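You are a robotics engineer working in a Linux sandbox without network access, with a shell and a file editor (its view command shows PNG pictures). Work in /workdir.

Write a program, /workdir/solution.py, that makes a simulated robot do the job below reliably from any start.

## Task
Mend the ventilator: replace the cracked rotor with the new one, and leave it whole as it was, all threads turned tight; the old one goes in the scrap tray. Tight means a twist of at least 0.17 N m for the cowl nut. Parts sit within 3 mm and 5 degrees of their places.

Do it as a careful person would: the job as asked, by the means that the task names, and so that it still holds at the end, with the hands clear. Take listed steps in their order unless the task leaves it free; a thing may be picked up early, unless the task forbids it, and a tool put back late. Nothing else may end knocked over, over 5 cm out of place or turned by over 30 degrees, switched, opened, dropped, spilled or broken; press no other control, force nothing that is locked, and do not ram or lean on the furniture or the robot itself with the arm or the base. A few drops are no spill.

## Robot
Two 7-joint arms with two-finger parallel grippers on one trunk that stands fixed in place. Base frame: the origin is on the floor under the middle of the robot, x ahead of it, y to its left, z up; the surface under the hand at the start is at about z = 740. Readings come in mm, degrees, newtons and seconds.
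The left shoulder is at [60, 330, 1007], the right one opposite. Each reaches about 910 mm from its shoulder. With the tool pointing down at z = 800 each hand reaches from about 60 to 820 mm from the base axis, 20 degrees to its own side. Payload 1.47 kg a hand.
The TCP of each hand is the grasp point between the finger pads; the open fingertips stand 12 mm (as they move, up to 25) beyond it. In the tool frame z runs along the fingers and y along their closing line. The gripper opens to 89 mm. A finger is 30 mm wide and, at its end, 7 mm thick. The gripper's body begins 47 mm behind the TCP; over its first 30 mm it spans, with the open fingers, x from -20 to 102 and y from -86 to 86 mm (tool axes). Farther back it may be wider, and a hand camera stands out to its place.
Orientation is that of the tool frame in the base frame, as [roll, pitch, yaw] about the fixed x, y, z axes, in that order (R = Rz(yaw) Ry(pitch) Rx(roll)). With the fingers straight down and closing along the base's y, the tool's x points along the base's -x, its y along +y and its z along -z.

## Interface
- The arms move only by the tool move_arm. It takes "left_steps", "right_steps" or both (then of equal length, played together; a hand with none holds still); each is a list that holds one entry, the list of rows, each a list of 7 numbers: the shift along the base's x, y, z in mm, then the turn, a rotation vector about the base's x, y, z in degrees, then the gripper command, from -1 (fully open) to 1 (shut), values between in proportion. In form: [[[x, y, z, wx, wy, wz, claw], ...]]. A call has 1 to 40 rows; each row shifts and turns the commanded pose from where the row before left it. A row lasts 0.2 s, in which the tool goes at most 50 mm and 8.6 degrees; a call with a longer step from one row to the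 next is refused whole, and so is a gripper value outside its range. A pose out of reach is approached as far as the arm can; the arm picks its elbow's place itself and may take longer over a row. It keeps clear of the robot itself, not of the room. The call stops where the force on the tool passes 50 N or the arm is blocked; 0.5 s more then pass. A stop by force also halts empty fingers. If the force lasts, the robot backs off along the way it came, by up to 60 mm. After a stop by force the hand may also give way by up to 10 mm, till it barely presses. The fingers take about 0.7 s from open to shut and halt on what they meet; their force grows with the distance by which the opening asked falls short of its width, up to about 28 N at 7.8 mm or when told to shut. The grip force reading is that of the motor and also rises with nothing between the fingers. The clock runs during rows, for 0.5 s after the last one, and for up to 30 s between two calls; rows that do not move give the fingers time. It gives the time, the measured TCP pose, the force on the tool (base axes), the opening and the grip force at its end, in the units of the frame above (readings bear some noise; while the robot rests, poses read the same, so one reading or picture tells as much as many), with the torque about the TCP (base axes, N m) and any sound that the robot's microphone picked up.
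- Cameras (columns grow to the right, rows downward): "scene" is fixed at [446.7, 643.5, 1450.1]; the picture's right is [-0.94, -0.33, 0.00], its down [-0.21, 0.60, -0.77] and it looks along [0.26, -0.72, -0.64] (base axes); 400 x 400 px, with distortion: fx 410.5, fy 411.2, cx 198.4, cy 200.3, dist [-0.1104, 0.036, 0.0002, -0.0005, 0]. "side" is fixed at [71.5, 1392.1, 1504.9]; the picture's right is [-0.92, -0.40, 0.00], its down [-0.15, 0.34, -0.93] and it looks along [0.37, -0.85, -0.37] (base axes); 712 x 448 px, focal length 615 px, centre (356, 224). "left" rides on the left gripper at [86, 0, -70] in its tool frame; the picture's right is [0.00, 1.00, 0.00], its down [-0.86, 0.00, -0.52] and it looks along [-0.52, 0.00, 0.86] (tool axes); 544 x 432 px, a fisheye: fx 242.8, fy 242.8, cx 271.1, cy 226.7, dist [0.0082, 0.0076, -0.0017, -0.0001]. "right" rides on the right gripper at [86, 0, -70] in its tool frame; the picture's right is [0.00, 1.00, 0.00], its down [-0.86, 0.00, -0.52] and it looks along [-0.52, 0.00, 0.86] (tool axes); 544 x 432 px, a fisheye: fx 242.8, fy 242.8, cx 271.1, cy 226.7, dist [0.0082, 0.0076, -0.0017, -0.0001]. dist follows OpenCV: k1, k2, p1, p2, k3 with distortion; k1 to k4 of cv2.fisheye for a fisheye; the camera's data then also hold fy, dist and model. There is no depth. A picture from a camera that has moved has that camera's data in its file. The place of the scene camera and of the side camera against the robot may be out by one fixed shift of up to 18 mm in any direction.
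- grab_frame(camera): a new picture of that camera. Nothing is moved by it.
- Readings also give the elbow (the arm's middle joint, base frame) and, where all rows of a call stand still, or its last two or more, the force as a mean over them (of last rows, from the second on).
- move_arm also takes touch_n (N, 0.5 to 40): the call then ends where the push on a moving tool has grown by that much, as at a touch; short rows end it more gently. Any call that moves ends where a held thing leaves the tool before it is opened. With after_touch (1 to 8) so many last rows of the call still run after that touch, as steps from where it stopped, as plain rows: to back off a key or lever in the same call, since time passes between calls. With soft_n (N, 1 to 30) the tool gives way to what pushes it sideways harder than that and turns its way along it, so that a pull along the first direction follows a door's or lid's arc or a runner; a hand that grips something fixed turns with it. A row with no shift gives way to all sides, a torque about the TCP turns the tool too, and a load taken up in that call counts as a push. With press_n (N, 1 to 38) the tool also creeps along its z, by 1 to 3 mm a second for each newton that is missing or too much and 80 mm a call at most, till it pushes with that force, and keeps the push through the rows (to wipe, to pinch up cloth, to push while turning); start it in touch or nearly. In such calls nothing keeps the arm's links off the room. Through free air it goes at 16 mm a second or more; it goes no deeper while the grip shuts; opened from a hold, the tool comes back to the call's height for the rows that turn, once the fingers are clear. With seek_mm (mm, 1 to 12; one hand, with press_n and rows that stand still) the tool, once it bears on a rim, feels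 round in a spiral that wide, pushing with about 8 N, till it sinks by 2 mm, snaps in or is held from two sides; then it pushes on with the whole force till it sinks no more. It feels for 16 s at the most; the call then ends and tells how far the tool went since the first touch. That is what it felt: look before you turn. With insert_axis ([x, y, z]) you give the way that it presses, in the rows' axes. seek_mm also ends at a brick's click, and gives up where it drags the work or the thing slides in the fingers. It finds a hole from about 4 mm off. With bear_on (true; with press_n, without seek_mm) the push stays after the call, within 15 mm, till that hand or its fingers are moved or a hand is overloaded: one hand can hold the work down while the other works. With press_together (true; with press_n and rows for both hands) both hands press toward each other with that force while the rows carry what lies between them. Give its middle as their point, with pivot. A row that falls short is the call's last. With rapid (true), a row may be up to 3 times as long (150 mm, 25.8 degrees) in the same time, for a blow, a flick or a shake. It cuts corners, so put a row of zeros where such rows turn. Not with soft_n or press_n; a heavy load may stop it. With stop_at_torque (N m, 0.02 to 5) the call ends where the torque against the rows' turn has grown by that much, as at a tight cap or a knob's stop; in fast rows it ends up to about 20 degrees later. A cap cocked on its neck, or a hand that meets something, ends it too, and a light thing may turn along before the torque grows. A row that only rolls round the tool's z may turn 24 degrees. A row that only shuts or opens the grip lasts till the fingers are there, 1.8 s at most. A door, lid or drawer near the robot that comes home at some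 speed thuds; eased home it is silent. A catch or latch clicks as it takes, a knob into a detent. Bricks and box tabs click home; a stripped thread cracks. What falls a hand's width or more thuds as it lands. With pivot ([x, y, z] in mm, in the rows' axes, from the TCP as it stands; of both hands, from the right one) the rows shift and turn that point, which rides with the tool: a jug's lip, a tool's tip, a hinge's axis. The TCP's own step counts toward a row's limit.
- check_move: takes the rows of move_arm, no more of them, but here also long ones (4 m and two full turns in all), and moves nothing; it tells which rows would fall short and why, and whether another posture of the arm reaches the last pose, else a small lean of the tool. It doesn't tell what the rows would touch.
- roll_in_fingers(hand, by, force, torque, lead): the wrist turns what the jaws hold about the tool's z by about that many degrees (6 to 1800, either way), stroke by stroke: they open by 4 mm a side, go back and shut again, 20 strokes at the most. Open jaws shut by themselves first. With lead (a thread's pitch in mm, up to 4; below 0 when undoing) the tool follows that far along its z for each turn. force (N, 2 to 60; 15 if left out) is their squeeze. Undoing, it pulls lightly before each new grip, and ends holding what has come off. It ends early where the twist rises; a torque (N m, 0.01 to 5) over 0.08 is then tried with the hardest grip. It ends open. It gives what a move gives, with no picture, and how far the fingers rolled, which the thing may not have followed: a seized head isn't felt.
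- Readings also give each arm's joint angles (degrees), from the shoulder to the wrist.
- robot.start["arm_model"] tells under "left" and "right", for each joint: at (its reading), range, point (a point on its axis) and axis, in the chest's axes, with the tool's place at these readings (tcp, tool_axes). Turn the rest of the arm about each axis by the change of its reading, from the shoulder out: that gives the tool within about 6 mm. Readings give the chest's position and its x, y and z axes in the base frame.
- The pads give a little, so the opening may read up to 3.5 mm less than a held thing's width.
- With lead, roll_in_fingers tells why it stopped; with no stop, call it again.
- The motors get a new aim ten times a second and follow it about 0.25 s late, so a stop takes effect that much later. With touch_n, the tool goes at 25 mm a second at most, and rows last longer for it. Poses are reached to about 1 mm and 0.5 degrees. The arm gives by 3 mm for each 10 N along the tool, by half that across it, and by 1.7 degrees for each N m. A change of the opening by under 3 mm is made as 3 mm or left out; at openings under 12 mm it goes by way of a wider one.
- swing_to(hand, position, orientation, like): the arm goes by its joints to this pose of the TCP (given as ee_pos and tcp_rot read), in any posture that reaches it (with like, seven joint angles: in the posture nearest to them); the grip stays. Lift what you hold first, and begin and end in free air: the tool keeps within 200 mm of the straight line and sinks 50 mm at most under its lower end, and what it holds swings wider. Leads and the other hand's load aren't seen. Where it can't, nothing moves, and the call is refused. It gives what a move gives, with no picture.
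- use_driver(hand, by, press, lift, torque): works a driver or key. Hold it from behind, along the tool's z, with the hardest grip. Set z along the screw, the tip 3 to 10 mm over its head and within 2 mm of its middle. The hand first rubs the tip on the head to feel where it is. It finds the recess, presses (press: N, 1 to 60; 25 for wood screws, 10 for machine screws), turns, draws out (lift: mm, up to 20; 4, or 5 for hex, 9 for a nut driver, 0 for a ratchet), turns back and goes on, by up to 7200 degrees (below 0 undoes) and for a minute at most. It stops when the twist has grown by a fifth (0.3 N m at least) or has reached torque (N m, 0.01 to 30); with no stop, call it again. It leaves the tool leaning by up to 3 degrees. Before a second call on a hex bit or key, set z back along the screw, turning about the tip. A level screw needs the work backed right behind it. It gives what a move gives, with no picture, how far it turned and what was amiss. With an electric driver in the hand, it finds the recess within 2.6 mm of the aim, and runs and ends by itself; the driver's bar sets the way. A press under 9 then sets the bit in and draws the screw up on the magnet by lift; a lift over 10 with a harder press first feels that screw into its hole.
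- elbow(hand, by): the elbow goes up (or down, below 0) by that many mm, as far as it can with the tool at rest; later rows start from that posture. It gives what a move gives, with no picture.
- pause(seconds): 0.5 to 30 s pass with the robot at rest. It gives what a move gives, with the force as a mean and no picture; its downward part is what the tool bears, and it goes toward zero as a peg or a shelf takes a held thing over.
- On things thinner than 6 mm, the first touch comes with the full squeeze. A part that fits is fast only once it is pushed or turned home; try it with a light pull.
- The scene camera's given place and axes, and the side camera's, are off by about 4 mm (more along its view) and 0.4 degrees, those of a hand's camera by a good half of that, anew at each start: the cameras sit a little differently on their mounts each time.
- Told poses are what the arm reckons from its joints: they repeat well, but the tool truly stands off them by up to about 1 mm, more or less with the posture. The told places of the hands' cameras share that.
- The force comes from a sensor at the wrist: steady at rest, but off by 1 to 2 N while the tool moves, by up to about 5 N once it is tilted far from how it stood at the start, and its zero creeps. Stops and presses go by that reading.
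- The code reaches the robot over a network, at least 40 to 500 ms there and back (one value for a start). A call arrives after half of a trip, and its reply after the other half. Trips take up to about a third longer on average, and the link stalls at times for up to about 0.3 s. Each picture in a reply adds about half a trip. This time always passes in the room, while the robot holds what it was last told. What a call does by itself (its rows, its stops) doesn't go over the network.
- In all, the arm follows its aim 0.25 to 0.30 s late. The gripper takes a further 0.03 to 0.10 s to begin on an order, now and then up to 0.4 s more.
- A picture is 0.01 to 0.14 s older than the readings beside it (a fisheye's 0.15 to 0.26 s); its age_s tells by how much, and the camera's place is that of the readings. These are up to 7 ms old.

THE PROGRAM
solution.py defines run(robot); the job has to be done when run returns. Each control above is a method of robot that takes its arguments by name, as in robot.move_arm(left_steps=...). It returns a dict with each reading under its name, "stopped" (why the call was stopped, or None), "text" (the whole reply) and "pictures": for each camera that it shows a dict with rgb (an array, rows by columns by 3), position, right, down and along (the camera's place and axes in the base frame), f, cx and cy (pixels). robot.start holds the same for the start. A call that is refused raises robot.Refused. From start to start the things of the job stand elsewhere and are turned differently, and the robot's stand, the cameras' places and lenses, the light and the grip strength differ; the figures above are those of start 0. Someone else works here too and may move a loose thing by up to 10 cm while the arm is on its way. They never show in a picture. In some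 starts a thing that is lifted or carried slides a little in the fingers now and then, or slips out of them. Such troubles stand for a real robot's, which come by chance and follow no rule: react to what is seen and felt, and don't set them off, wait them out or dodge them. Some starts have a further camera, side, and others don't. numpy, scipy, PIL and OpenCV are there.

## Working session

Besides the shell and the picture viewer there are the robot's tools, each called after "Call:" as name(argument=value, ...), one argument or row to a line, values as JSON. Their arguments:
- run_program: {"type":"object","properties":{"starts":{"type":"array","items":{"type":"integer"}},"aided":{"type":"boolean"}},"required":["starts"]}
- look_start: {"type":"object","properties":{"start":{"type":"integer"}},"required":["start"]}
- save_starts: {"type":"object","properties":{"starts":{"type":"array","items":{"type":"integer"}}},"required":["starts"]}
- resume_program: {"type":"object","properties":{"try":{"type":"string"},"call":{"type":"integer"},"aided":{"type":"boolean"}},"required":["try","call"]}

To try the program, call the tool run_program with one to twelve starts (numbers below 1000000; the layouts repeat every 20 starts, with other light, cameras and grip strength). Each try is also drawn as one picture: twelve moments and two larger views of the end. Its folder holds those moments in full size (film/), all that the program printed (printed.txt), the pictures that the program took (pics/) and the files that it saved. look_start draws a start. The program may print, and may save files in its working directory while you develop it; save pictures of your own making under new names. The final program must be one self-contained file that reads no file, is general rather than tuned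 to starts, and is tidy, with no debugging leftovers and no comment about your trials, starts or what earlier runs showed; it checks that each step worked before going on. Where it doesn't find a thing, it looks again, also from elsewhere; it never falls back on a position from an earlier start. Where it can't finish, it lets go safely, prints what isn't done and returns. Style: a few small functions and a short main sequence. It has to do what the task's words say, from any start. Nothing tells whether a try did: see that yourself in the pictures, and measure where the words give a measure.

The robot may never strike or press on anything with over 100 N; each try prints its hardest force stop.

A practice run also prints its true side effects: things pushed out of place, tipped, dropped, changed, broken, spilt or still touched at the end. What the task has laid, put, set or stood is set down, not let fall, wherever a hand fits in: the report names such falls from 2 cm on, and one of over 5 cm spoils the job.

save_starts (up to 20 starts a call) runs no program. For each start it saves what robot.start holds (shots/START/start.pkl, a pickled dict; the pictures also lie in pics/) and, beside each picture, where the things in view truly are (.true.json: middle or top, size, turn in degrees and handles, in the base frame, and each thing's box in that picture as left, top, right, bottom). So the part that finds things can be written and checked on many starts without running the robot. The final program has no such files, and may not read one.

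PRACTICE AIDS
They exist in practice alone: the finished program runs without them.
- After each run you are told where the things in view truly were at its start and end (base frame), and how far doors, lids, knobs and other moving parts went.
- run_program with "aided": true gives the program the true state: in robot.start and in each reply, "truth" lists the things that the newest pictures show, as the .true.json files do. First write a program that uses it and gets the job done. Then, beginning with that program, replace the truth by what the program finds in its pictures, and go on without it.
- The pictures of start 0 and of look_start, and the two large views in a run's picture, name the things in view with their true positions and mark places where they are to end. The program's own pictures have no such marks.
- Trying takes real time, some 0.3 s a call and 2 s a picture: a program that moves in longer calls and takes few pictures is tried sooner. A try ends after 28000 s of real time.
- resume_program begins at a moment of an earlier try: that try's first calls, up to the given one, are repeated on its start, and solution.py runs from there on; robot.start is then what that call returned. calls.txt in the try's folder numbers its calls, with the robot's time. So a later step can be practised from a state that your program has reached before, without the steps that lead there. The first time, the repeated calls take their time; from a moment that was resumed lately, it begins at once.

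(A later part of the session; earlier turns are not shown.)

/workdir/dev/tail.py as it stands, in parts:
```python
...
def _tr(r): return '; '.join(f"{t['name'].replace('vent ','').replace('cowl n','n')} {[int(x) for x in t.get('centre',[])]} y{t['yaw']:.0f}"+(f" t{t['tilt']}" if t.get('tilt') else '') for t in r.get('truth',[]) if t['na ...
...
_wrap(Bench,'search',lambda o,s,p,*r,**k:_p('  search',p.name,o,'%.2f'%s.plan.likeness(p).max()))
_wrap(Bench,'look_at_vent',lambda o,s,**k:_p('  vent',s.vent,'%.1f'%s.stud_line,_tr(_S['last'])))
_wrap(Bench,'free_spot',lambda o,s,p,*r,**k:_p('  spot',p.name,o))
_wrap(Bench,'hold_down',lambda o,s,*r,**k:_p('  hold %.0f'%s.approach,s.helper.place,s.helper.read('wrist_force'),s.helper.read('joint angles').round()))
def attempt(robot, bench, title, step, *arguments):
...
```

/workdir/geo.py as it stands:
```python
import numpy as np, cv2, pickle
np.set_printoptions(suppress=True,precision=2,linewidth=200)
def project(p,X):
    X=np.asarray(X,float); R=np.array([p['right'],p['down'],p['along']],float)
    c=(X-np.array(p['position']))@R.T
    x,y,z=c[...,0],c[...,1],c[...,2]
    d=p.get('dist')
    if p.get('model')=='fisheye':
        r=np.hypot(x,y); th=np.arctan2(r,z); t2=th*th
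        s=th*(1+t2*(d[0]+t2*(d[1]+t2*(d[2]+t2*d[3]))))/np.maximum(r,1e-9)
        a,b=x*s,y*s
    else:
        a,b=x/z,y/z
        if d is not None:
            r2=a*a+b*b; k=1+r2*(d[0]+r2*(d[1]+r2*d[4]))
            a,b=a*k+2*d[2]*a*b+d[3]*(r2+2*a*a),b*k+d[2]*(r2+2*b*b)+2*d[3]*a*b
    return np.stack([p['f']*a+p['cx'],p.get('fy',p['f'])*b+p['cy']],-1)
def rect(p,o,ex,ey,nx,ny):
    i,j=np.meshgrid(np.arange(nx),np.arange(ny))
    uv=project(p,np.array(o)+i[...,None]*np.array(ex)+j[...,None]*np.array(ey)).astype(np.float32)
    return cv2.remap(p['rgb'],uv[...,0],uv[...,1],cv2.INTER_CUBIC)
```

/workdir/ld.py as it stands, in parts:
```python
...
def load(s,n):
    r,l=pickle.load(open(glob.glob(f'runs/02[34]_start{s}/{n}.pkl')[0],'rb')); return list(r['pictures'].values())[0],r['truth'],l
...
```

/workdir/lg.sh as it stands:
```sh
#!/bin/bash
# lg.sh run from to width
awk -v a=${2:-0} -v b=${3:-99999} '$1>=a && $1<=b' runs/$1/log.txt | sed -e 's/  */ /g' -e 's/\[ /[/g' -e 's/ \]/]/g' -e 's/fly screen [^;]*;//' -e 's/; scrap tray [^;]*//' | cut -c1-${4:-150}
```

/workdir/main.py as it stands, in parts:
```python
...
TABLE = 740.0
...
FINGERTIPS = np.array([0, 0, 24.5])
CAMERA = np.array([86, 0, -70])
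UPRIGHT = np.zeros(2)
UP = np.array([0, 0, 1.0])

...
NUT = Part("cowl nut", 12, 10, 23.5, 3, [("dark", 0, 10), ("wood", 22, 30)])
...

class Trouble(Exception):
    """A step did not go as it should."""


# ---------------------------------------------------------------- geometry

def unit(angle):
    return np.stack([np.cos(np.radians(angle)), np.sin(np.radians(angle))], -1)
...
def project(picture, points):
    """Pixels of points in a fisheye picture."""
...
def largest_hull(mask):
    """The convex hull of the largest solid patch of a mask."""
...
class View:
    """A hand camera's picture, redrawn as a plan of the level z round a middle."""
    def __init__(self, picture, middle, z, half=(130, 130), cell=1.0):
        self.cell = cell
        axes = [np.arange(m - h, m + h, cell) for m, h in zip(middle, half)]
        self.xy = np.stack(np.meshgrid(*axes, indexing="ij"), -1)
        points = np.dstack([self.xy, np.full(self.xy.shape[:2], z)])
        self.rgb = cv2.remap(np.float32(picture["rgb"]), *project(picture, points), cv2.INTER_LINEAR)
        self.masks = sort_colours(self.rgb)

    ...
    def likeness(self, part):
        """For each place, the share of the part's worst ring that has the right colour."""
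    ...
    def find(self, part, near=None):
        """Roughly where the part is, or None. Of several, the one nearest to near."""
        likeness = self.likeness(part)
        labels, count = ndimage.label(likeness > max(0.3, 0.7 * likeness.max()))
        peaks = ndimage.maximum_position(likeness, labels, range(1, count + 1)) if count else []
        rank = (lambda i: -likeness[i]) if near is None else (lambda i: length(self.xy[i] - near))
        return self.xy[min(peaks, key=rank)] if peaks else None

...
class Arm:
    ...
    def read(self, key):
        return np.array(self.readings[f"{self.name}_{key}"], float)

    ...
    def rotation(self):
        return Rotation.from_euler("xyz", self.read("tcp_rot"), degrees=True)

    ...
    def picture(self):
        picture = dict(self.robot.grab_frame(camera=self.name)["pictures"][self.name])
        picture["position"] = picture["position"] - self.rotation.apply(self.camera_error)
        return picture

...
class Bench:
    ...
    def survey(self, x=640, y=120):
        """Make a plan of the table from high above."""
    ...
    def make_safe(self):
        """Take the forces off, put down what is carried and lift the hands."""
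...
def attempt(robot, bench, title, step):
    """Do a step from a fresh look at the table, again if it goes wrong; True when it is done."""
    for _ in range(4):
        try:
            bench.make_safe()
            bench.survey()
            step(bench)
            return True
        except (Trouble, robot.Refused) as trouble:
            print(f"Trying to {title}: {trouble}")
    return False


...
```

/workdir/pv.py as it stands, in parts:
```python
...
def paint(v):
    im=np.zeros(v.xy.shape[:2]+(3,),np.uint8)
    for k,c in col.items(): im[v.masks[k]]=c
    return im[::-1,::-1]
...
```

```bash
cd /workdir && sed -n 355,552p main.py
```

```text
            self.add_push(force - self.push)

    def is_fast(self):
        """Whether the thing in the fingers withstands a light pull."""
        self.add_push(-3 - self.push)
        return self.push < -1.2

    def grip(self, opening):
        if opening != self.opening:
            self.opening = opening
            self.play([], rest=2)

    def shut_on(self, part):
        self.tare()
        self.grip(0)
        if abs(self.read("gripper_width") - part.width) > 2.5:
            raise Trouble(f"the fingers missed the {part.name}")

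    def take(self, part, foot):
        self.load, self.point = part, self.rotation.inv().apply(foot - self.read("ee_pos"))

    def let_go(self):
        self.load, self.point = None, FINGERTIPS
        if self.opening == 0 and self.read("gripper_width") > 3:
            self.grip(min(float(self.read("gripper_width")) + 14, 89))

    def picture(self):
        picture = dict(self.robot.grab_frame(camera=self.name)["pictures"][self.name])
        picture["position"] = picture["position"] - self.rotation.apply(self.camera_error)
        return picture

    def hover(self, camera_place, yaw):
        """Bring the camera to a place, the hand upright and the elbow up."""
        self.rise(CLEAR)
        self.point, self.lean = FINGERTIPS, UPRIGHT
        place = camera_place - orientation(yaw).apply(CAMERA - FINGERTIPS)
        if length(place - self.place) > 3 or abs(yaw - self.yaw) > 3:
            self.travel(place, yaw, rest=2)
        if max(abs(self.read("joint angles")[[2, 4]])) > 40 and place[2] > CLEAR + 100:
            self.straighten(place, yaw)

    def straighten(self, place, yaw):
        """Take up the upright posture in which the wrist can make a nearly full turn."""
        self.point, self.lean = FINGERTIPS, UPRIGHT
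        self.swing(place, yaw, [0, 0, 115, 0, 70, self.side * (yaw - self.yaw_at(place, 180))])
        self.play([], rest=2)

    def stand_aside(self):
        place = at(self.shoulder + [380, self.side * 170], TABLE + 260)
        if length(self.place - place) > 10:
            self.rise(CLEAR + 60)
            heading = self.yaw_at(place, 0) - self.yaw_at(self.place, 0)
            self.lean = Rotation.from_euler("z", heading, degrees=True).apply(at(self.lean, 0))[:2]
            self.move(place, self.yaw + heading)
            self.straighten(place, self.yaw_at(place, 150))


# ---------------------------------------------------------------- the table and both arms

class Bench:
    """Both arms, the latest plan of the table, and what is known of the ventilator."""

    def __init__(self, robot):
        readings = dict(robot.start)
        self.arms = [Arm(robot, readings, name) for name in ("left", "right")]
        self.hand, self.helper = self.arms
        self.plan = self.room = None
        self.vent = self.stud_line = self.approach = self.held_at = None
        self.shifted, self.turned = np.zeros(2), 0.0

    def clear_for(self, arm):
        """Send the other arm out of this one's way."""
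        self.release_hold()
        self.arms[arm is self.arms[0]].stand_aside()

    def survey(self, x=640, y=120):
        """Make a plan of the table from high above."""
        arm = self.hand
        self.clear_for(arm)
        if self.plan is None:
            arm.stand_aside()
        arm.rise(CLEAR)
        arm.opening = 0
        arm.hover(np.array([x, arm.side * y, TABLE + 460]), arm.side * 165)
        plan = View(arm.picture(), (540, 0), TABLE + 10, half=(320, 800), cell=2.5)
        table = largest_hull(plan.masks["table"])
        plan.masks = {colour: mask & table for colour, mask in plan.masks.items()}
        bare = np.pad(ndimage.median_filter(plan.masks["wood"], 5), 1)
        self.plan, self.room = plan, ndimage.distance_transform_edt(bare)[1:-1, 1:-1] * plan.cell

    def search(self, part, near=None):
        """Roughly where a part lies, if need be seen from other places."""
        for viewpoint in ((600, 400), (600, -60), (700, 200), None):
            found = self.plan.find(part, near)
            if found is not None:
                return found
            if viewpoint:
                self.survey(*viewpoint)
        raise Trouble(f"the {part.name} is nowhere to be seen")

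    def locate(self, arm, part, xy, foot=TABLE):
        """Look at a part from straight above; gives its middle and the view."""
        for _ in range(4):
            arm.hover(at(xy, foot + part.face + 260), arm.yaw_at(xy, 150))
            view = View(arm.picture(), xy, foot + part.face)
            rough = view.find(part, xy)
            if rough is None:
                break
            aim, xy = xy, view.middle(part, rough)
            if length(xy - aim) < 10:
                return xy, view
        raise Trouble(f"the {part.name} is not where it was")

    def free_spot(self, part, near):
        """Claim the nearest bare place for a part: a rotor where both arms reach it, the others
        on the working arm's side."""
        xy = self.plan.xy
        if part in (OLD_ROTOR, NEW_ROTOR):
            usable = np.min([arm.spare_reach(xy) for arm in self.arms], 0) > 40
        else:
            aside = (xy - self.vent) @ unit(self.approach + 90 * self.hand.side)
            usable = (self.hand.spare_reach(xy) > 90) & (aside > part.radius + 90)
        usable &= (self.room > max(part.radius + 28, 60)) & (xy[..., 0] > 340)
        if not usable.any():
            raise Trouble(f"there is no room for the {part.name}")
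        spot = xy[usable][length(xy[usable] - near).argmin()]
        self.room = np.minimum(self.room, length(xy - spot) - part.radius - 20)
        return spot

    def look_at_vent(self, covered=True, moved=True):
        """Measure the ventilator's middle and the line of its studs; gives the view."""
        part, foot = (COWL, COWL_SEAT) if covered else (BASE, TABLE)
        rough = self.search(part, self.vent) if moved else self.vent
        if self.vent is not None and length(rough - self.vent) < 45:
            rough = self.vent
        self.vent, view = self.locate(self.hand, part, rough, foot)
        ring, period = ((60, 72, 2), 180) if covered else ((76, 84, 4), 90)
        angle = view.mark_angle(self.vent, *ring) + (0 if covered else 45)
        known = angle if self.stud_line is None else self.stud_line
        self.stud_line = known + wrap(angle - known, period)
        return view

    def stud(self, end):
        return self.vent + end * STUD_RADIUS * unit(self.stud_line)

    def hold_down(self, corner, spot, lean, wrist, opening):
        """Lay a corner of the helper's leaning fingers on a spot of the ventilator."""
        arm, back = self.helper, at(-unit(self.approach), 0)
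        swerve = self.approach - arm.yaw_at(self.vent, 0)
        flip = 1 if swerve * arm.side > 0 else -1
        arm.point, arm.lean = np.array(corner), tilt_towards(swerve, lean)
        arm.swing(at(arm.shoulder + [540, 0], TABLE + 190), swerve + arm.side * wrist,
                  [15, 0, 135, -150 * flip, 30, wrist - 30 * flip])
        arm.opening, arm.lean = opening, tilt_towards(self.approach, lean)
        yaw = self.approach + arm.side * wrist
        arm.move(at(spot + 60 * back, CLEAR + 40), yaw)
        self.held_at = spot
        arm.move(spot + 14 * back + 10 * UP, yaw, step=15)
        arm.move(spot + 6 * UP, yaw, step=5, rest=2)
        arm.tare()
        if abs(arm.lower(spot[2] - 7) - spot[2]) > 4:
            raise Trouble("the helping hand did not find the ventilator")
        arm.press(15)

    def hold_flange(self):
        spot = at(self.vent - 85.5 * unit(self.approach), FLANGE_TOP)
        self.hold_down([0, -6 * self.helper.side, 23], spot, lean=50, wrist=-90, opening=0)

    def hold_screen(self):
        spot = at(self.vent - 17 * unit(self.approach), SCREEN_TOP)
        self.hold_down([15, 0, 12], spot, lean=62, wrist=0, opening=89)

    def release_hold(self):
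        if self.held_at is not None:
            arm, back = self.helper, at(-unit(self.approach), 0)
            if length(arm.place - self.held_at) < 10 and arm.push > 3:
                arm.press(0)
            if arm.move(at(arm.place, self.held_at[2] + 7), step=3):
                arm.move(at(arm.place, self.held_at[2] + 7), step=3)
            arm.move(self.held_at + 16 * back + 12 * UP, step=8)
            arm.move(at(self.held_at + 100 * back, CLEAR + 40), step=25)
            self.held_at = None

    def make_safe(self):
        """Take the forces off, put down what is carried and lift the hands."""
        for arm in [self.hand] if self.held_at is not None else self.arms:
            if abs(arm.push) > 4 and arm.place[2] < CLEAR:
                arm.press(0)
            if not arm.load:
                arm.let_go()
        self.release_hold()
        for arm in self.arms:
            if arm.load:
                self.clear_for(arm)
                set_down(arm, self.free_spot(arm.load, arm.place[:2]))
            arm.rise(CLEAR)
```

```bash
cd /workdir && for s in 123 127 131 135 139; do echo "--- $s"; ./lg.sh 026_start$s 0 9999 170; done
```

```text
--- 123
0 0 == line up the ventilator
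8 18 search cowl [450. 307.5] 0.90
8 18 search cowl [450. 307.5] 0.90
12 23 locate cowl [458.9 297.84] 0.82
12 23 vent [458.9 297.84] 95.9 base [460, 295, 771] y-84;  cowl [460, 295, 795] y-84; rotor [431, 62, 751] y-22; nut [454, 358, 803] y-84; nut [467, 231, 803] y-84
15 28 take cowl [458.66 297.86 776.] [0.25 -0. 47.9]
22 38 roll 37 False yaw 213 push 1.5 twist -0.03 [458.81 297.5 799.1]
26 43 locate cowl [457.3 301.13] 0.86
26 43 vent [457.3 301.13] 131.9 base [459, 298, 771] y-48;  cowl [459, 298, 795] y-48; rotor [431, 62, 751] y-22; nut [416, 345, 803] y-48; nut [502, 250, 803] y-48
26 43 == test
28 45 search cowl [447.5 307.5] 0.88
30 48 locate cowl [458.73 297.63] 0.86
30 48 vent [458.73 297.63] 131.8 base [459, 298, 771] y-48;  cowl [459, 298, 795] y-48; rotor [431, 62, 751] y-22; nut [416, 345, 803] y-48; nut [502, 250, 803] y-48
36 63 lower right [395.37 239.87 746.12]
37 65 hold 43 [395.42 239.97 745.99] [-0.6 -2.9 13.3] [20. 51. 46. 110. -132. 40. -152.]
38 65 locate cowl [458.78 297.5] 0.83
38 65 vent [458.78 297.5] 131.8 base [459, 298, 771] y-48;  cowl [459, 298, 795] y-48; rotor [431, 62, 751] y-22; nut [416, 345, 803] y-48; nut [502, 250, 803] y-48
47 79 q [-7.3 -6.9 4.7 151.5 1.5 34.9 148.7] [1. 0.7 0.] [-0.8 -2.8 13.4]
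58 99 q [43.5 10.6 -33.2 132.2 8.9 39. 143.6] [1.9 0.5 0.5] [-0.7 -2.5 13.3]
67 112 !! ['right hand out of reach, approached as far as the arm can: row 8 (row 8: joint 7 at its end (1 is at the shoulder); short by 19.0 mm and 2.0 degrees)'] 
72 122 spot cowl nut [350. 442.5]
72 122 spot cowl nut [440. 470.]
72 122 spot cowl [520. 587.5]
72 122 search scrap tray [607.5 10.] 1.00
72 122 spot cracked rotor [520. 142.5]
72 122 false cowl nut 0.50
72 122 false cracked rotor 0.01
72 122 false cracked rotor 0.00
72 122 false base 0.05
72 122 search new rotor [432.5 65.] 0.78
72 122 == clear the hands
--- 127
0 0 == line up the ventilator
8 19 search cowl [515. 170.] 0.96
8 19 search cowl [515. 170.] 0.96
10 22 locate cowl [522.76 173.79] 0.81
10 22 vent [522.76 173.79] 90.7 base [523, 172, 771] y-89;  cowl [523, 172, 795] y-89; rotor [315, -182, 751] y148; nut [522, 236, 803] y-89; nut [524, 108, 803] y-89
18 36 take cowl [523.35 173.59 776.] [-0.86 0. 46.9]
27 49 roll 32 False yaw 194 push -0.1 twist 0.01 [523.31 174.27 799.3]
31 55 locate cowl [522.49 175.73] 0.84
31 55 vent [522.49 175.73] 122.1 base [523, 174, 771] y-58;  cowl [523, 174, 795] y-58; rotor [315, -182, 751] y148; nut [489, 228, 803] y-58; nut [557, 120, 803] y-58
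31 55 == test
33 58 search cowl [517.5 172.5] 0.96
35 61 locate cowl [523.58 174.19] 0.84
35 61 vent [523.58 174.19] 122.1 base [523, 174, 771] y-58;  cowl [523, 174, 795] y-58; rotor [315, -182, 751] y148; nut [489, 228, 803] y-58; nut [557, 120, 803] y-58
41 78 lower right [451.57 127.76 745.94]
42 80 hold 32 [451.6 127.81 745.84] [-1.5 -2.2 13.7] [8. 42. 45. 122. -136. 41. -142.]
43 80 locate cowl [523.41 174.19] 0.82
43 80 vent [523.41 174.19] 122.1 base [523, 174, 771] y-58;  cowl [523, 174, 795] y-58; rotor [315, -182, 751] y148; nut [489, 228, 803] y-58; nut [557, 120, 803] y-58
51 97 q [25.1 8.1 -11.9 133.6 3. 38.7 147.5] [-0.8 -1.4 0.3] [-0.9 -1.2 13.1]
63 119 q [56.9 29.1 -37.5 109.7 22.9 49.1 134.4] [1. -0.6 0.2] [-0.5 -0.7 12.9]
77 149 spot cowl nut [380. 255.]
77 149 spot cowl nut [450. 317.5]
77 149 spot cowl [562.5 405.]
77 149 search scrap tray [487.5 -90.] 1.00
77 149 spot cracked rotor [417.5 45.]
77 149 false cowl nut 0.59
77 149 false cracked rotor 0.01
77 149 false cracked rotor 0.00
77 149 false base 0.07
77 149 search new rotor [320. -172.5] 0.85
77 149 == clear the hands
--- 131
0 0 == line up the ventilator
8 20 search cowl [432.5 230.] 0.92
8 20 search cowl [432.5 230.] 0.92
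12 25 locate cowl [442.73 228.4] 0.84
12 25 vent [442.73 228.4] 77.3 base [442, 226, 771] y-103;  cowl [442, 226, 795] y-103; rotor [614, 121, 751] y-78; nut [456, 289, 803] y-103; nut [428, 164, 803] y-103
15 31 take cowl [442.7 228.41 776.] [-0.36 -0. 47.6]
19 39 roll 53 False yaw 218 push 5.2 twist 0.10 [442.75 228.35 799.8]
23 45 locate cowl [442.76 230.68] 0.85
23 45 vent [442.76 230.68] 129.9 base [442, 229, 771] y-50;  cowl [442, 229, 795] y-50; rotor [614, 121, 751] y-78; nut [401, 278, 803] y-50; nut [483, 180, 803] y-50
23 45 == test
25 48 search cowl [435. 232.5] 0.93
27 51 locate cowl [442.78 228.14] 0.86
27 51 vent [442.78 228.14] 129.9 base [442, 229, 771] y-50;  cowl [442, 229, 795] y-50; rotor [614, 121, 751] y-78; nut [401, 278, 803] y-50; nut [483, 180, 803] y-50
33 67 lower right [378.57 171.78 746.]
35 71 hold 41 [378.71 171.93 745.84] [-1.2 -1.6 14.3] [14. 42. 47. 124. -137. 42. -142.]
36 71 locate cowl [442.77 228.1] 0.83
36 71 vent [442.77 228.1] 130.0 base [442, 229, 771] y-50;  cowl [442, 229, 795] y-50; rotor [614, 121, 751] y-78; nut [401, 278, 803] y-50; nut [483, 180, 803] y-50
44 86 q [-3.9 -8.6 12.9 153. 3.7 35.6 146.8] [0.6 2.6 0.4] [-1. -1.7 14.]
55 107 q [48.2 10.6 -28.7 131.4 8.2 40. 143.9] [0.7 0. -0.3] [-0.8 -1.5 14.1]
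69 135 spot cowl nut [352.5 372.5]
69 135 spot cowl nut [447.5 387.5]
69 135 spot cowl [512.5 515.]
69 135 search scrap tray [597.5 -67.5] 1.00
69 135 spot cracked rotor [495. 72.5]
69 135 false cowl nut 0.52
69 135 false cracked rotor 0.01
69 135 false cracked rotor 0.00
69 135 false base 0.05
69 135 search new rotor [617.5 120.] 0.78
69 135 == clear the hands
--- 135
0 0 == line up the ventilator
8 18 search cowl [555. 237.5] 0.96
8 18 search cowl [555. 237.5] 0.96
10 21 locate cowl [561.05 234.3] 0.77
10 21 vent [561.05 234.3] 82.8 base [558, 234, 771] y-97;  cowl [558, 234, 795] y-97; rotor [739, 77, 751] y110; nut [566, 298, 803] y-97; nut [550, 171, 803] y-97
13 27 take cowl [560.75 234.36 776.] [0.41 0. 47.9]
18 35 roll 41 False yaw 210 push 0.0 twist -0.01 [559.83 234.91 799.4]
22 41 locate cowl [563.45 235.32] 0.81
22 41 vent [563.45 235.32] 123.7 base [560, 235, 771] y-56;  cowl [560, 235, 795] y-56; rotor [739, 77, 751] y110; nut [525, 288, 803] y-56; nut [596, 182, 803] y-56
22 41 == test
24 44 search cowl [557.5 237.5] 0.95
26 46 locate cowl [559.4 234.06] 0.80
26 46 vent [559.4 234.06] 123.6 base [560, 235, 771] y-56;  cowl [560, 235, 795] y-56; rotor [739, 77, 751] y110; nut [525, 288, 803] y-56; nut [596, 182, 803] y-56
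32 63 lower right [487.65 187.18 746.3]
34 67 hold 33 [487.73 187.23 746.27] [-1.4 -1.7 15.3] [14. 50. 43. 107. -131. 38. -152.]
35 67 locate cowl [559.66 234.87] 0.76
35 67 vent [559.66 234.87] 123.6 base [560, 235, 771] y-56;  cowl [560, 235, 795] y-56; rotor [739, 77, 751] y110; nut [525, 288, 803] y-56; nut [596, 182, 803] y-56
44 82 q [25.1 12.5 -20.3 128.2 7.2 40.3 144.6] [0.8 0.1 -0.1] [-1.4 -1.5 15.2]
54 102 q [49.4 32.4 -38.6 105.8 25.7 50.8 132.8] [1.1 0.6 -0.2] [-1.3 -1.6 15.2]
68 133 spot cowl nut [495. 387.5]
68 133 spot cowl nut [587.5 395.]
68 133 spot cowl [550. 532.5]
68 133 search scrap tray [657.5 -125.] 1.00
68 133 spot cracked rotor [597.5 52.5]
68 133 false cowl nut 0.37
68 133 false cracked rotor 0.00
68 133 false cracked rotor 0.00
68 133 false base 0.05
68 133 search new rotor [737.5 77.5] 0.76
68 133 spot new rotor [512.5 -52.5]
70 136 locate new rotor [738.39 77.87] 0.74
75 145 take new rotor [738.49 78.13 740.] [-3.4 0. 41.3]
81 157 lower left [513.2 -53.32 739.99]
83 160 == clear the hands
--- 139
0 0 == line up the ventilator
8 16 search cowl [685. 150.] 0.94
8 16 search cowl [685. 150.] 0.94
10 19 locate cowl [687.93 154.54] 0.83
10 19 vent [687.93 154.54] 54.6 base [689, 155, 771] y-125;  cowl [689, 155, 795] y-125; rotor [522, -59, 751] y-105; nut [726, 207, 803] y-125; nut [652, 103, 803] y-125
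15 27 take cowl [688.02 154.56 776.] [0.41 -0. 47.7]
20 32 locate cowl [661.09 160.53] 0.84
20 32 vent [661.09 160.53] 54.5 base [663, 161, 771] y-125;  cowl [663, 161, 795] y-125; rotor [522, -59, 751] y-105; nut [700, 214, 803] y-125; nut [626, 109, 803] y-125
26 41 take cowl [661.4 160.45 776.] [0.12 0. 47.8]
30 48 roll 60 False yaw 224 push 0.0 twist 0.02 [661.17 160.73 799.5]
34 54 locate cowl [660. 159.74] 0.84
34 54 vent [660. 159.74] 114.5 base [661, 160, 771] y-65;  cowl [661, 160, 795] y-65; rotor [522, -59, 751] y-105; nut [635, 218, 803] y-65; nut [688, 102, 803] y-65
34 54 == test
36 56 search cowl [662.5 155.] 0.93
38 58 locate cowl [661.07 160.75] 0.81
38 58 vent [661.07 160.75] 114.6 base [661, 160, 771] y-65;  cowl [661, 160, 795] y-65; rotor [522, -59, 751] y-105; nut [635, 218, 803] y-65; nut [688, 102, 803] y-65
44 73 lower right [582.86 125.16 745.79]
45 75 hold 24 [582.92 125.19 745.74] [-2.1 -2. 13.7] [8. 52. 40. 102. -129. 36. -154.]
46 75 locate cowl [661.03 160.64] 0.79
46 75 vent [661.03 160.64] 114.5 base [661, 160, 771] y-65;  cowl [661, 160, 795] y-65; rotor [522, -59, 751] y-105; nut [635, 218, 803] y-65; nut [688, 102, 803] y-65
56 90 q [30.9 33.7 -23.5 98. 15.9 51.7 140.4] [0.6 0.6 0.7] [-1.5 -1.4 13.6]
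67 108 q [34.7 50.5 -23.7 69.7 20.4 63.6 140.3] [0.8 0.1 0.6] [-0.9 -1.1 13.2]
81 136 spot cowl nut [492.5 197.5]
81 136 spot cowl nut [552.5 267.5]
81 136 spot cowl [660. 365.]
81 136 search scrap tray [682.5 -255.] 0.66
81 136 spot cracked rotor [625. -10.]
81 136 false cowl nut 0.34
81 136 false cracked rotor 0.00
81 136 false cracked rotor 0.00
81 136 false base 0.05
81 136 search new rotor [522.5 -55.] 0.76
81 136 == clear the hands
```

```bash
cd /workdir && cat pv.py ld.py; ls runs/026_start127; cat > t.py <<'E'
import pickle,glob,numpy as np
from main import *
for s in (123,127,131,135,139):
    f=sorted(glob.glob(f'runs/026_start{s}/g*.pkl'))
    for g in f:
        r=pickle.load(open(g,'rb')); p=list(r['pictures'].values())[0]
        if p['position'][2]<1150: continue
        plan = View(p, (540, 0), TABLE + 10, half=(320, 800), cell=2.5)
        table = largest_hull(plan.masks["table"])
        plan.masks = {colour: mask & table for colour, mask in plan.masks.items()}
        L=plan.likeness(NUT); i=np.unravel_index(L.argmax(),L.shape)
        print(s,g[-9:],plan.xy[i],L.max().round(2),[ (t['name'],[int(x) for x in t['centre']]) for t in r['truth'] if 'nut' in t['name'] or 'leaf' in t['name']])
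E
python3 t.py
```

```text
from ld import *
import main as M, time
T=[]
col=dict(wood=(120,70,30),white=(255,255,255),dark=(0,160,0),tan=(255,255,0),blue=(0,0,255),red=(255,0,0))
def paint(v):
    im=np.zeros(v.xy.shape[:2]+(3,),np.uint8)
    for k,c in col.items(): im[v.masks[k]]=c
    return im[::-1,::-1]
if __name__=='__main__':
  for s in range(100,120):
    t0=time.time()
    V=[M.View(load(s,n)[0],(580,0),750,half=(360,750),cell=2.5) for n in ('sl','sr')]
    t={x['name']:x for n in ('sl','sr') for x in load(s,n)[1]}
    for c,m in V[0].masks.items(): np.copyto(m,V[1].masks[c],where=V[0].xy[...,1]<0)
    v=V[0]; out=[]
    for part,name in ((M.COWL,'vent cowl'),(M.NEW_ROTOR,'rotor'),(M.TRAY,'scrap tray'),(M.NUT,None),(M.OLD_ROTOR,None),(M.BASE,None),(M.SCRAPPED,None)):
        f=v.find(part); out.append('%s %.2f %s'%(part.name[:6],v.likeness(part).max(),'' if f is None else (f-t[name]['centre'][:2] if name else f).round()))
    p,tr,l=load(s,'v'); c=np.array(t['vent cowl']['centre'][:2]); w=M.View(p,c,796); m=w.middle(M.COWL,w.find(M.COWL,c))
    print(s,*out,m-c,'%.1f'%M.wrap(w.mark_angle(m,60,72,2)-t['vent cowl']['yaw'],180),'%.1f'%(time.time()-t0))
    T.append(cv2.resize(paint(v),None,fx=.66,fy=.66))
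  cv2.imwrite('my/m.png',np.vstack([np.hstack(T[i:i+4]) for i in range(0,20,4)])[...,::-1])
from geo import *
import glob
def load(s,n):
    r,l=pickle.load(open(glob.glob(f'runs/02[34]_start{s}/{n}.pkl')[0],'rb')); return list(r['pictures'].values())[0],r['truth'],l
if __name__=='__main__':
  T=[]
  for s in range(100,120):
    a,b=[rect(load(s,n)[0],[1000,700,740],[0,-3,0],[-3,0,0],400,270) for n in ('sl','sr')]
    im=a.copy(); im[:,233:]=b[:,233:]
    cv2.putText(im,str(s),(3,15),0,.5,(0,255,0)); T.append(im)
  cv2.imwrite('my/m.png',np.vstack([np.hstack(T[i:i+4]) for i in range(0,20,4)])[...,::-1])
calls.pkl
calls.txt
film
film.png
g0008.pkl
g0010.pkl
g0031.pkl
g0033.pkl
g0035.pkl
g0043.pkl
g0077.pkl
g0078.pkl
log.txt
pics
printed.txt
solution.py
123 g0008.pkl [297.5 240. ] 0.55 [('cowl nut', [454, 358, 803]), ('cowl nut', [467, 231, 803]), ('vent leaflet', [846, 158, 873])]
123 g0028.pkl [297.5 242.5] 0.55 [('cowl nut', [416, 345, 803]), ('cowl nut', [502, 250, 803]), ('vent leaflet', [846, 158, 873])]
123 g0072.pkl [295. 235.] 0.51 [('cowl nut', [416, 345, 803]), ('cowl nut', [502, 250, 803]), ('vent leaflet', [846, 158, 873])]
123 g0073.pkl [295. 235.] 0.5 [('cowl nut', [416, 345, 803]), ('cowl nut', [502, 250, 803]), ('vent leaflet', [846, 158, 873])]
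127 g0008.pkl [295.  197.5] 0.59 [('cowl nut', [522, 236, 803]), ('cowl nut', [524, 108, 803]), ('vent leaflet', [778, 231, 873])]
127 g0033.pkl [297.5 200. ] 0.59 [('cowl nut', [489, 228, 803]), ('cowl nut', [557, 120, 803]), ('vent leaflet', [778, 231, 873])]
127 g0077.pkl [310. 230.] 0.59 [('cowl nut', [489, 228, 803]), ('cowl nut', [557, 120, 803]), ('vent leaflet', [778, 231, 873])]
127 g0078.pkl [310. 230.] 0.59 [('cowl nut', [489, 228, 803]), ('cowl nut', [557, 120, 803]), ('vent leaflet', [778, 231, 873])]
131 g0008.pkl [302.5 230. ] 0.53 [('cowl nut', [456, 289, 803]), ('cowl nut', [428, 164, 803]), ('vent leaflet', [872, 179, 873])]
131 g0025.pkl [302.5 232.5] 0.54 [('cowl nut', [401, 278, 803]), ('cowl nut', [483, 180, 803]), ('vent leaflet', [872, 179, 873])]
131 g0069.pkl [302.5 230. ] 0.52 [('cowl nut', [401, 278, 803]), ('cowl nut', [483, 179, 803]), ('vent leaflet', [872, 179, 873])]
131 g0070.pkl [302.5 230. ] 0.52 [('cowl nut', [401, 278, 803]), ('cowl nut', [483, 179, 803]), ('vent leaflet', [872, 179, 873])]
135 g0008.pkl [560.  327.5] 0.36 [('cowl nut', [566, 298, 803]), ('cowl nut', [550, 171, 803])]
135 g0024.pkl [512.5 317.5] 0.38 [('cowl nut', [525, 288, 803]), ('cowl nut', [596, 182, 803])]
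135 g0068.pkl [512.5 317.5] 0.38 [('cowl nut', [525, 288, 803]), ('cowl nut', [596, 182, 803])]
135 g0085.pkl [512.5 317.5] 0.38 [('cowl nut', [525, 288, 803]), ('cowl nut', [596, 182, 803])]
139 g0008.pkl [740. 220.] 0.38 [('cowl nut', [726, 207, 803]), ('cowl nut', [652, 103, 803])]
139 g0036.pkl [632.5 235. ] 0.35 [('cowl nut', [635, 218, 803]), ('cowl nut', [688, 102, 803])]
139 g0081.pkl [632.5 235. ] 0.34 [('cowl nut', [635, 219, 803]), ('cowl nut', [688, 102, 803])]
139 g0082.pkl [632.5 235. ] 0.34 [('cowl nut', [635, 219, 803]), ('cowl nut', [688, 102, 803])]
```

```bash
cd /workdir && cat > t.py <<'E'
import pickle,glob,numpy as np,sys
from main import *
from pv import paint
T=[]
for s,g in ((127,'0077'),(135,'0068')):
        r=pickle.load(open(f'runs/026_start{s}/g{g}.pkl','rb')); p=list(r['pictures'].values())[0]
        plan = View(p, (540, 0), TABLE + 10, half=(320, 800), cell=2.5)
        table = largest_hull(plan.masks["table"])
        plan.masks = {colour: mask & table for colour, mask in plan.masks.items()}
        T.append(np.hstack([np.uint8(plan.rgb[::-1,::-1]),paint(plan)]))
cv2.imwrite('my/m.png',np.vstack(T)[...,::-1])
E
python3 t.py
```

```text
(no output)
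```

View /workdir/my/m.png

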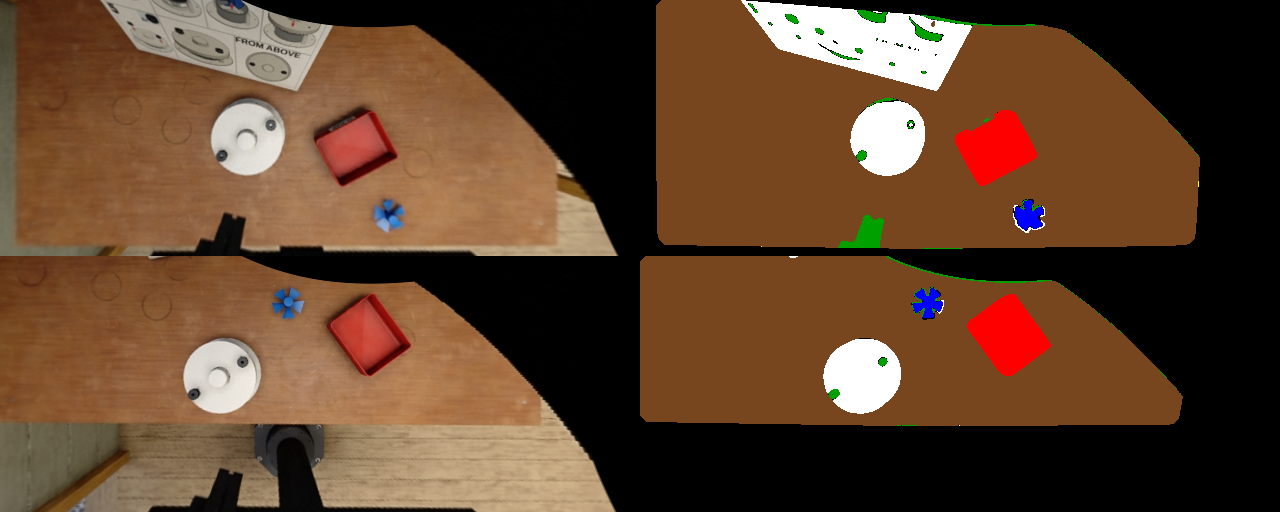

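```bash
cd /workdir && python3 - <<'E'
s=open('main.py').read()
def rep(a,b):
    global s
    assert s.count(a)==1,(s.count(a),a)
    s=s.replace(a,b)
rep('''class Trouble(Exception):
    """A step did not go as it should."""
''','''class Trouble(Exception):
    """A step did not go as it should."""


class Unseen(Trouble):
    """A thing was not found in a picture."""
''')
rep('''UPRIGHT = np.zeros(2)
''','''VIEWPOINTS = [(640, 120), (600, 400), (600, -60), (700, 200)]
UPRIGHT = np.zeros(2)
''')
rep('''    def survey(self, x=640, y=120):
        """Make a plan of the table from high above."""
        arm = self.hand
''','''    def survey(self):
        """Make a plan of the table from high above, with the shut fingers blacked out."""
        arm, (x, y) = self.hand, VIEWPOINTS[self.viewpoint % len(VIEWPOINTS)]
''')
rep('''        plan = View(arm.picture(), (540, 0), TABLE + 10, half=(320, 800), cell=2.5)
''','''        picture = arm.picture()
        column, row = map(int, project(picture, arm.place))
        picture["rgb"][row - 30:, column - 45:column + 45] = 0
        plan = View(picture, (540, 0), TABLE + 10, half=(320, 800), cell=2.5)
''')
rep('''        picture["position"] = picture["position"] - self.rotation.apply(self.camera_error)
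''','''        picture["rgb"] = np.float32(picture["rgb"])
        picture["position"] = picture["position"] - self.rotation.apply(self.camera_error)
''')
rep('''        """Roughly where a part lies, if need be seen from other places."""
        for viewpoint in ((600, 400), (600, -60), (700, 200), None):
            found = self.plan.find(part, near)
            if found is not None:
                return found
            if viewpoint:
                self.survey(*viewpoint)
        raise Trouble(f"the {part.name} is nowhere to be seen")
''','''        """Roughly where a part lies on the plan."""
        found = self.plan.find(part, near)
        if found is None:
            raise Unseen(f"the {part.name} is not to be seen")
        return found
''')
rep('''raise Trouble(f"the {part.name} is not where it was")''','''raise Unseen(f"the {part.name} is not where it was")''')
rep('''        self.plan = self.room = None
''','''        self.plan, self.room, self.viewpoint = None, None, 0
''')
rep('''    for _ in range(4):
        try:
            bench.make_safe()''','''    bench.viewpoint = 0
    for _ in range(6):
        try:
            bench.make_safe()''')
rep('''            print(f"Trying to {title}: {trouble}")
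''','''            print(f"Trying to {title}: {trouble}")
            bench.viewpoint += isinstance(trouble, Unseen)
''')
open('main.py','w').write(s)
s=open('dev/tail.py').read()
rep('''    for _ in range(4):
        try:
            _p''','''    bench.viewpoint=0
    for _ in range(4):
        try:
            _p''')
rep('''_tr(_S['last']))
    return False''','''_tr(_S['last']))
            bench.viewpoint += isinstance(trouble, Unseen)
    return False''')
open('dev/tail.py','w').write(s)
E
sed -n 335,365p main.py
cat > t.py <<'E'
import pickle,glob,numpy as np,sys
from main import *
from pv import paint
r=pickle.load(open(f'runs/026_start127/g0077.pkl','rb')); p=list(r['pictures'].values())[0]
pl=np.array(r['left_ee_pos'])+Rotation.from_euler('xyz',r['left_tcp_rot'],degrees=True).apply(FINGERTIPS)
c,w=map(int,project(p,pl)); print(c,w)
im=p['rgb'].copy(); cv2.rectangle(im,(c-45,w-30),(c+45,500),(0,255,0))
cv2.imwrite('my/m.png',im[...,::-1])
E
python3 t.py
```

```text
        return self.place[2]

    def give(self):
        """The row that adds one newton straight down, given how the joints and the tool yield."""
        turn, origin, points, axes = Rotation.identity(), np.zeros(3), [], []
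        changes = self.read("joint angles") - self.model["at"]
        for change, point, axis in zip(changes, self.model["point"], self.model["axis"]):
            points.append(origin + turn.apply(point))
            axes.append(turn.apply(axis))
            turn = turn * Rotation.from_rotvec(change * np.array(axis), degrees=True)
            origin = points[-1] - turn.apply(point)
        levers = np.cross(axes, origin + turn.apply(self.model["tcp"]) - points)
        bends = levers @ -UP / (1e6 * np.array([1.5, 1.5, 1, 1, 1, 0.8, 0.8]))
        fingers = self.rotation.apply(UP)
        return np.r_[bends @ levers - 0.15 * (UP + fingers * fingers[2]), np.degrees(bends @ axes)]

    def add_push(self, force):
        count = int(abs(force) / 3) + 1
        self.play([self.give() * force / count] * count, rest=2)

    def press(self, force):
        """Bring the downward push on what the hand touches to this force."""
        for _ in range(3):
            if abs(force - self.push) < 1.5 + force / 15:
                break
            self.add_push(force - self.push)

    def is_fast(self):
        """Whether the thing in the fingers withstands a light pull."""
        self.add_push(-3 - self.push)
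        return self.push < -1.2Traceback (most recent call last):
  File "/workdir/t.py", line 5, in <module>
    pl=np.array(r['left_ee_pos'])+Rotation.from_euler('xyz',r['left_tcp_rot'],degrees=True).apply(FINGERTIPS)
                ~^^^^^^^^^^^^^^^
KeyError: 'left_ee_pos'
```

View /workdir/my/m.png

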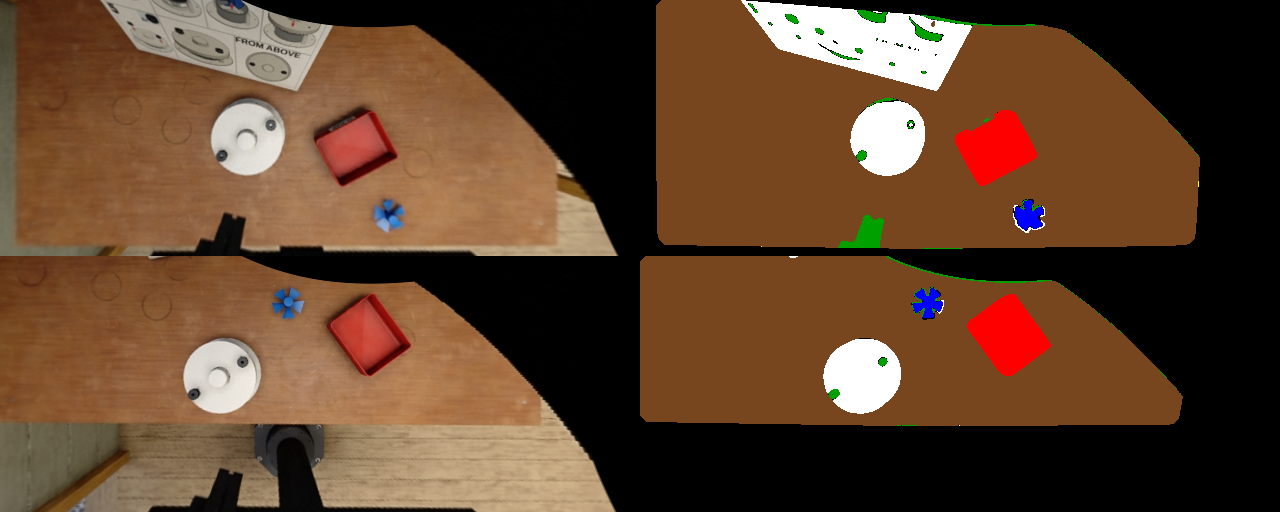

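```bash
cd /workdir && cat > t.py <<'E'
import pickle,glob,numpy as np,sys
from main import *
r=pickle.load(open(f'runs/026_start127/g0077.pkl','rb')); p=list(r['pictures'].values())[0]
r=[c[3] for c in pickle.load(open('runs/026_start127/calls.pkl','rb')) if c[0]==76][0]
pl=np.array(r['left_ee_pos'])+Rotation.from_euler('xyz',r['left_tcp_rot'],degrees=True).apply(FINGERTIPS)
c,w=map(int,project(p,pl)); print(c,w)
im=p['rgb'].copy(); cv2.rectangle(im,(c-45,w-30),(c+45,500),(0,255,0))
cv2.imwrite('my/m.png',im[...,::-1])
E
python3 t.py
```

```text
271 274
```

View /workdir/my/m.png

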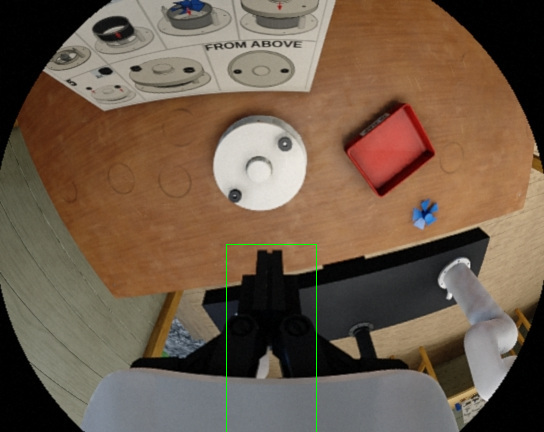

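```bash
cd /workdir && sed -i 's/picture\["rgb"\]\[row - 30:, column - 45:column + 45\] = 0/picture["rgb"][row - 27:, column - 32:column + 32] = 0/' main.py && sed -i 's/cv2.remap(np.float32(picture\["rgb"\]), /cv2.remap(picture["rgb"], /' main.py && cat main.py dev/tail.py > solution.py && python3 -c "import ast;ast.parse(open('solution.py').read())"
```

```text
(no output)
```

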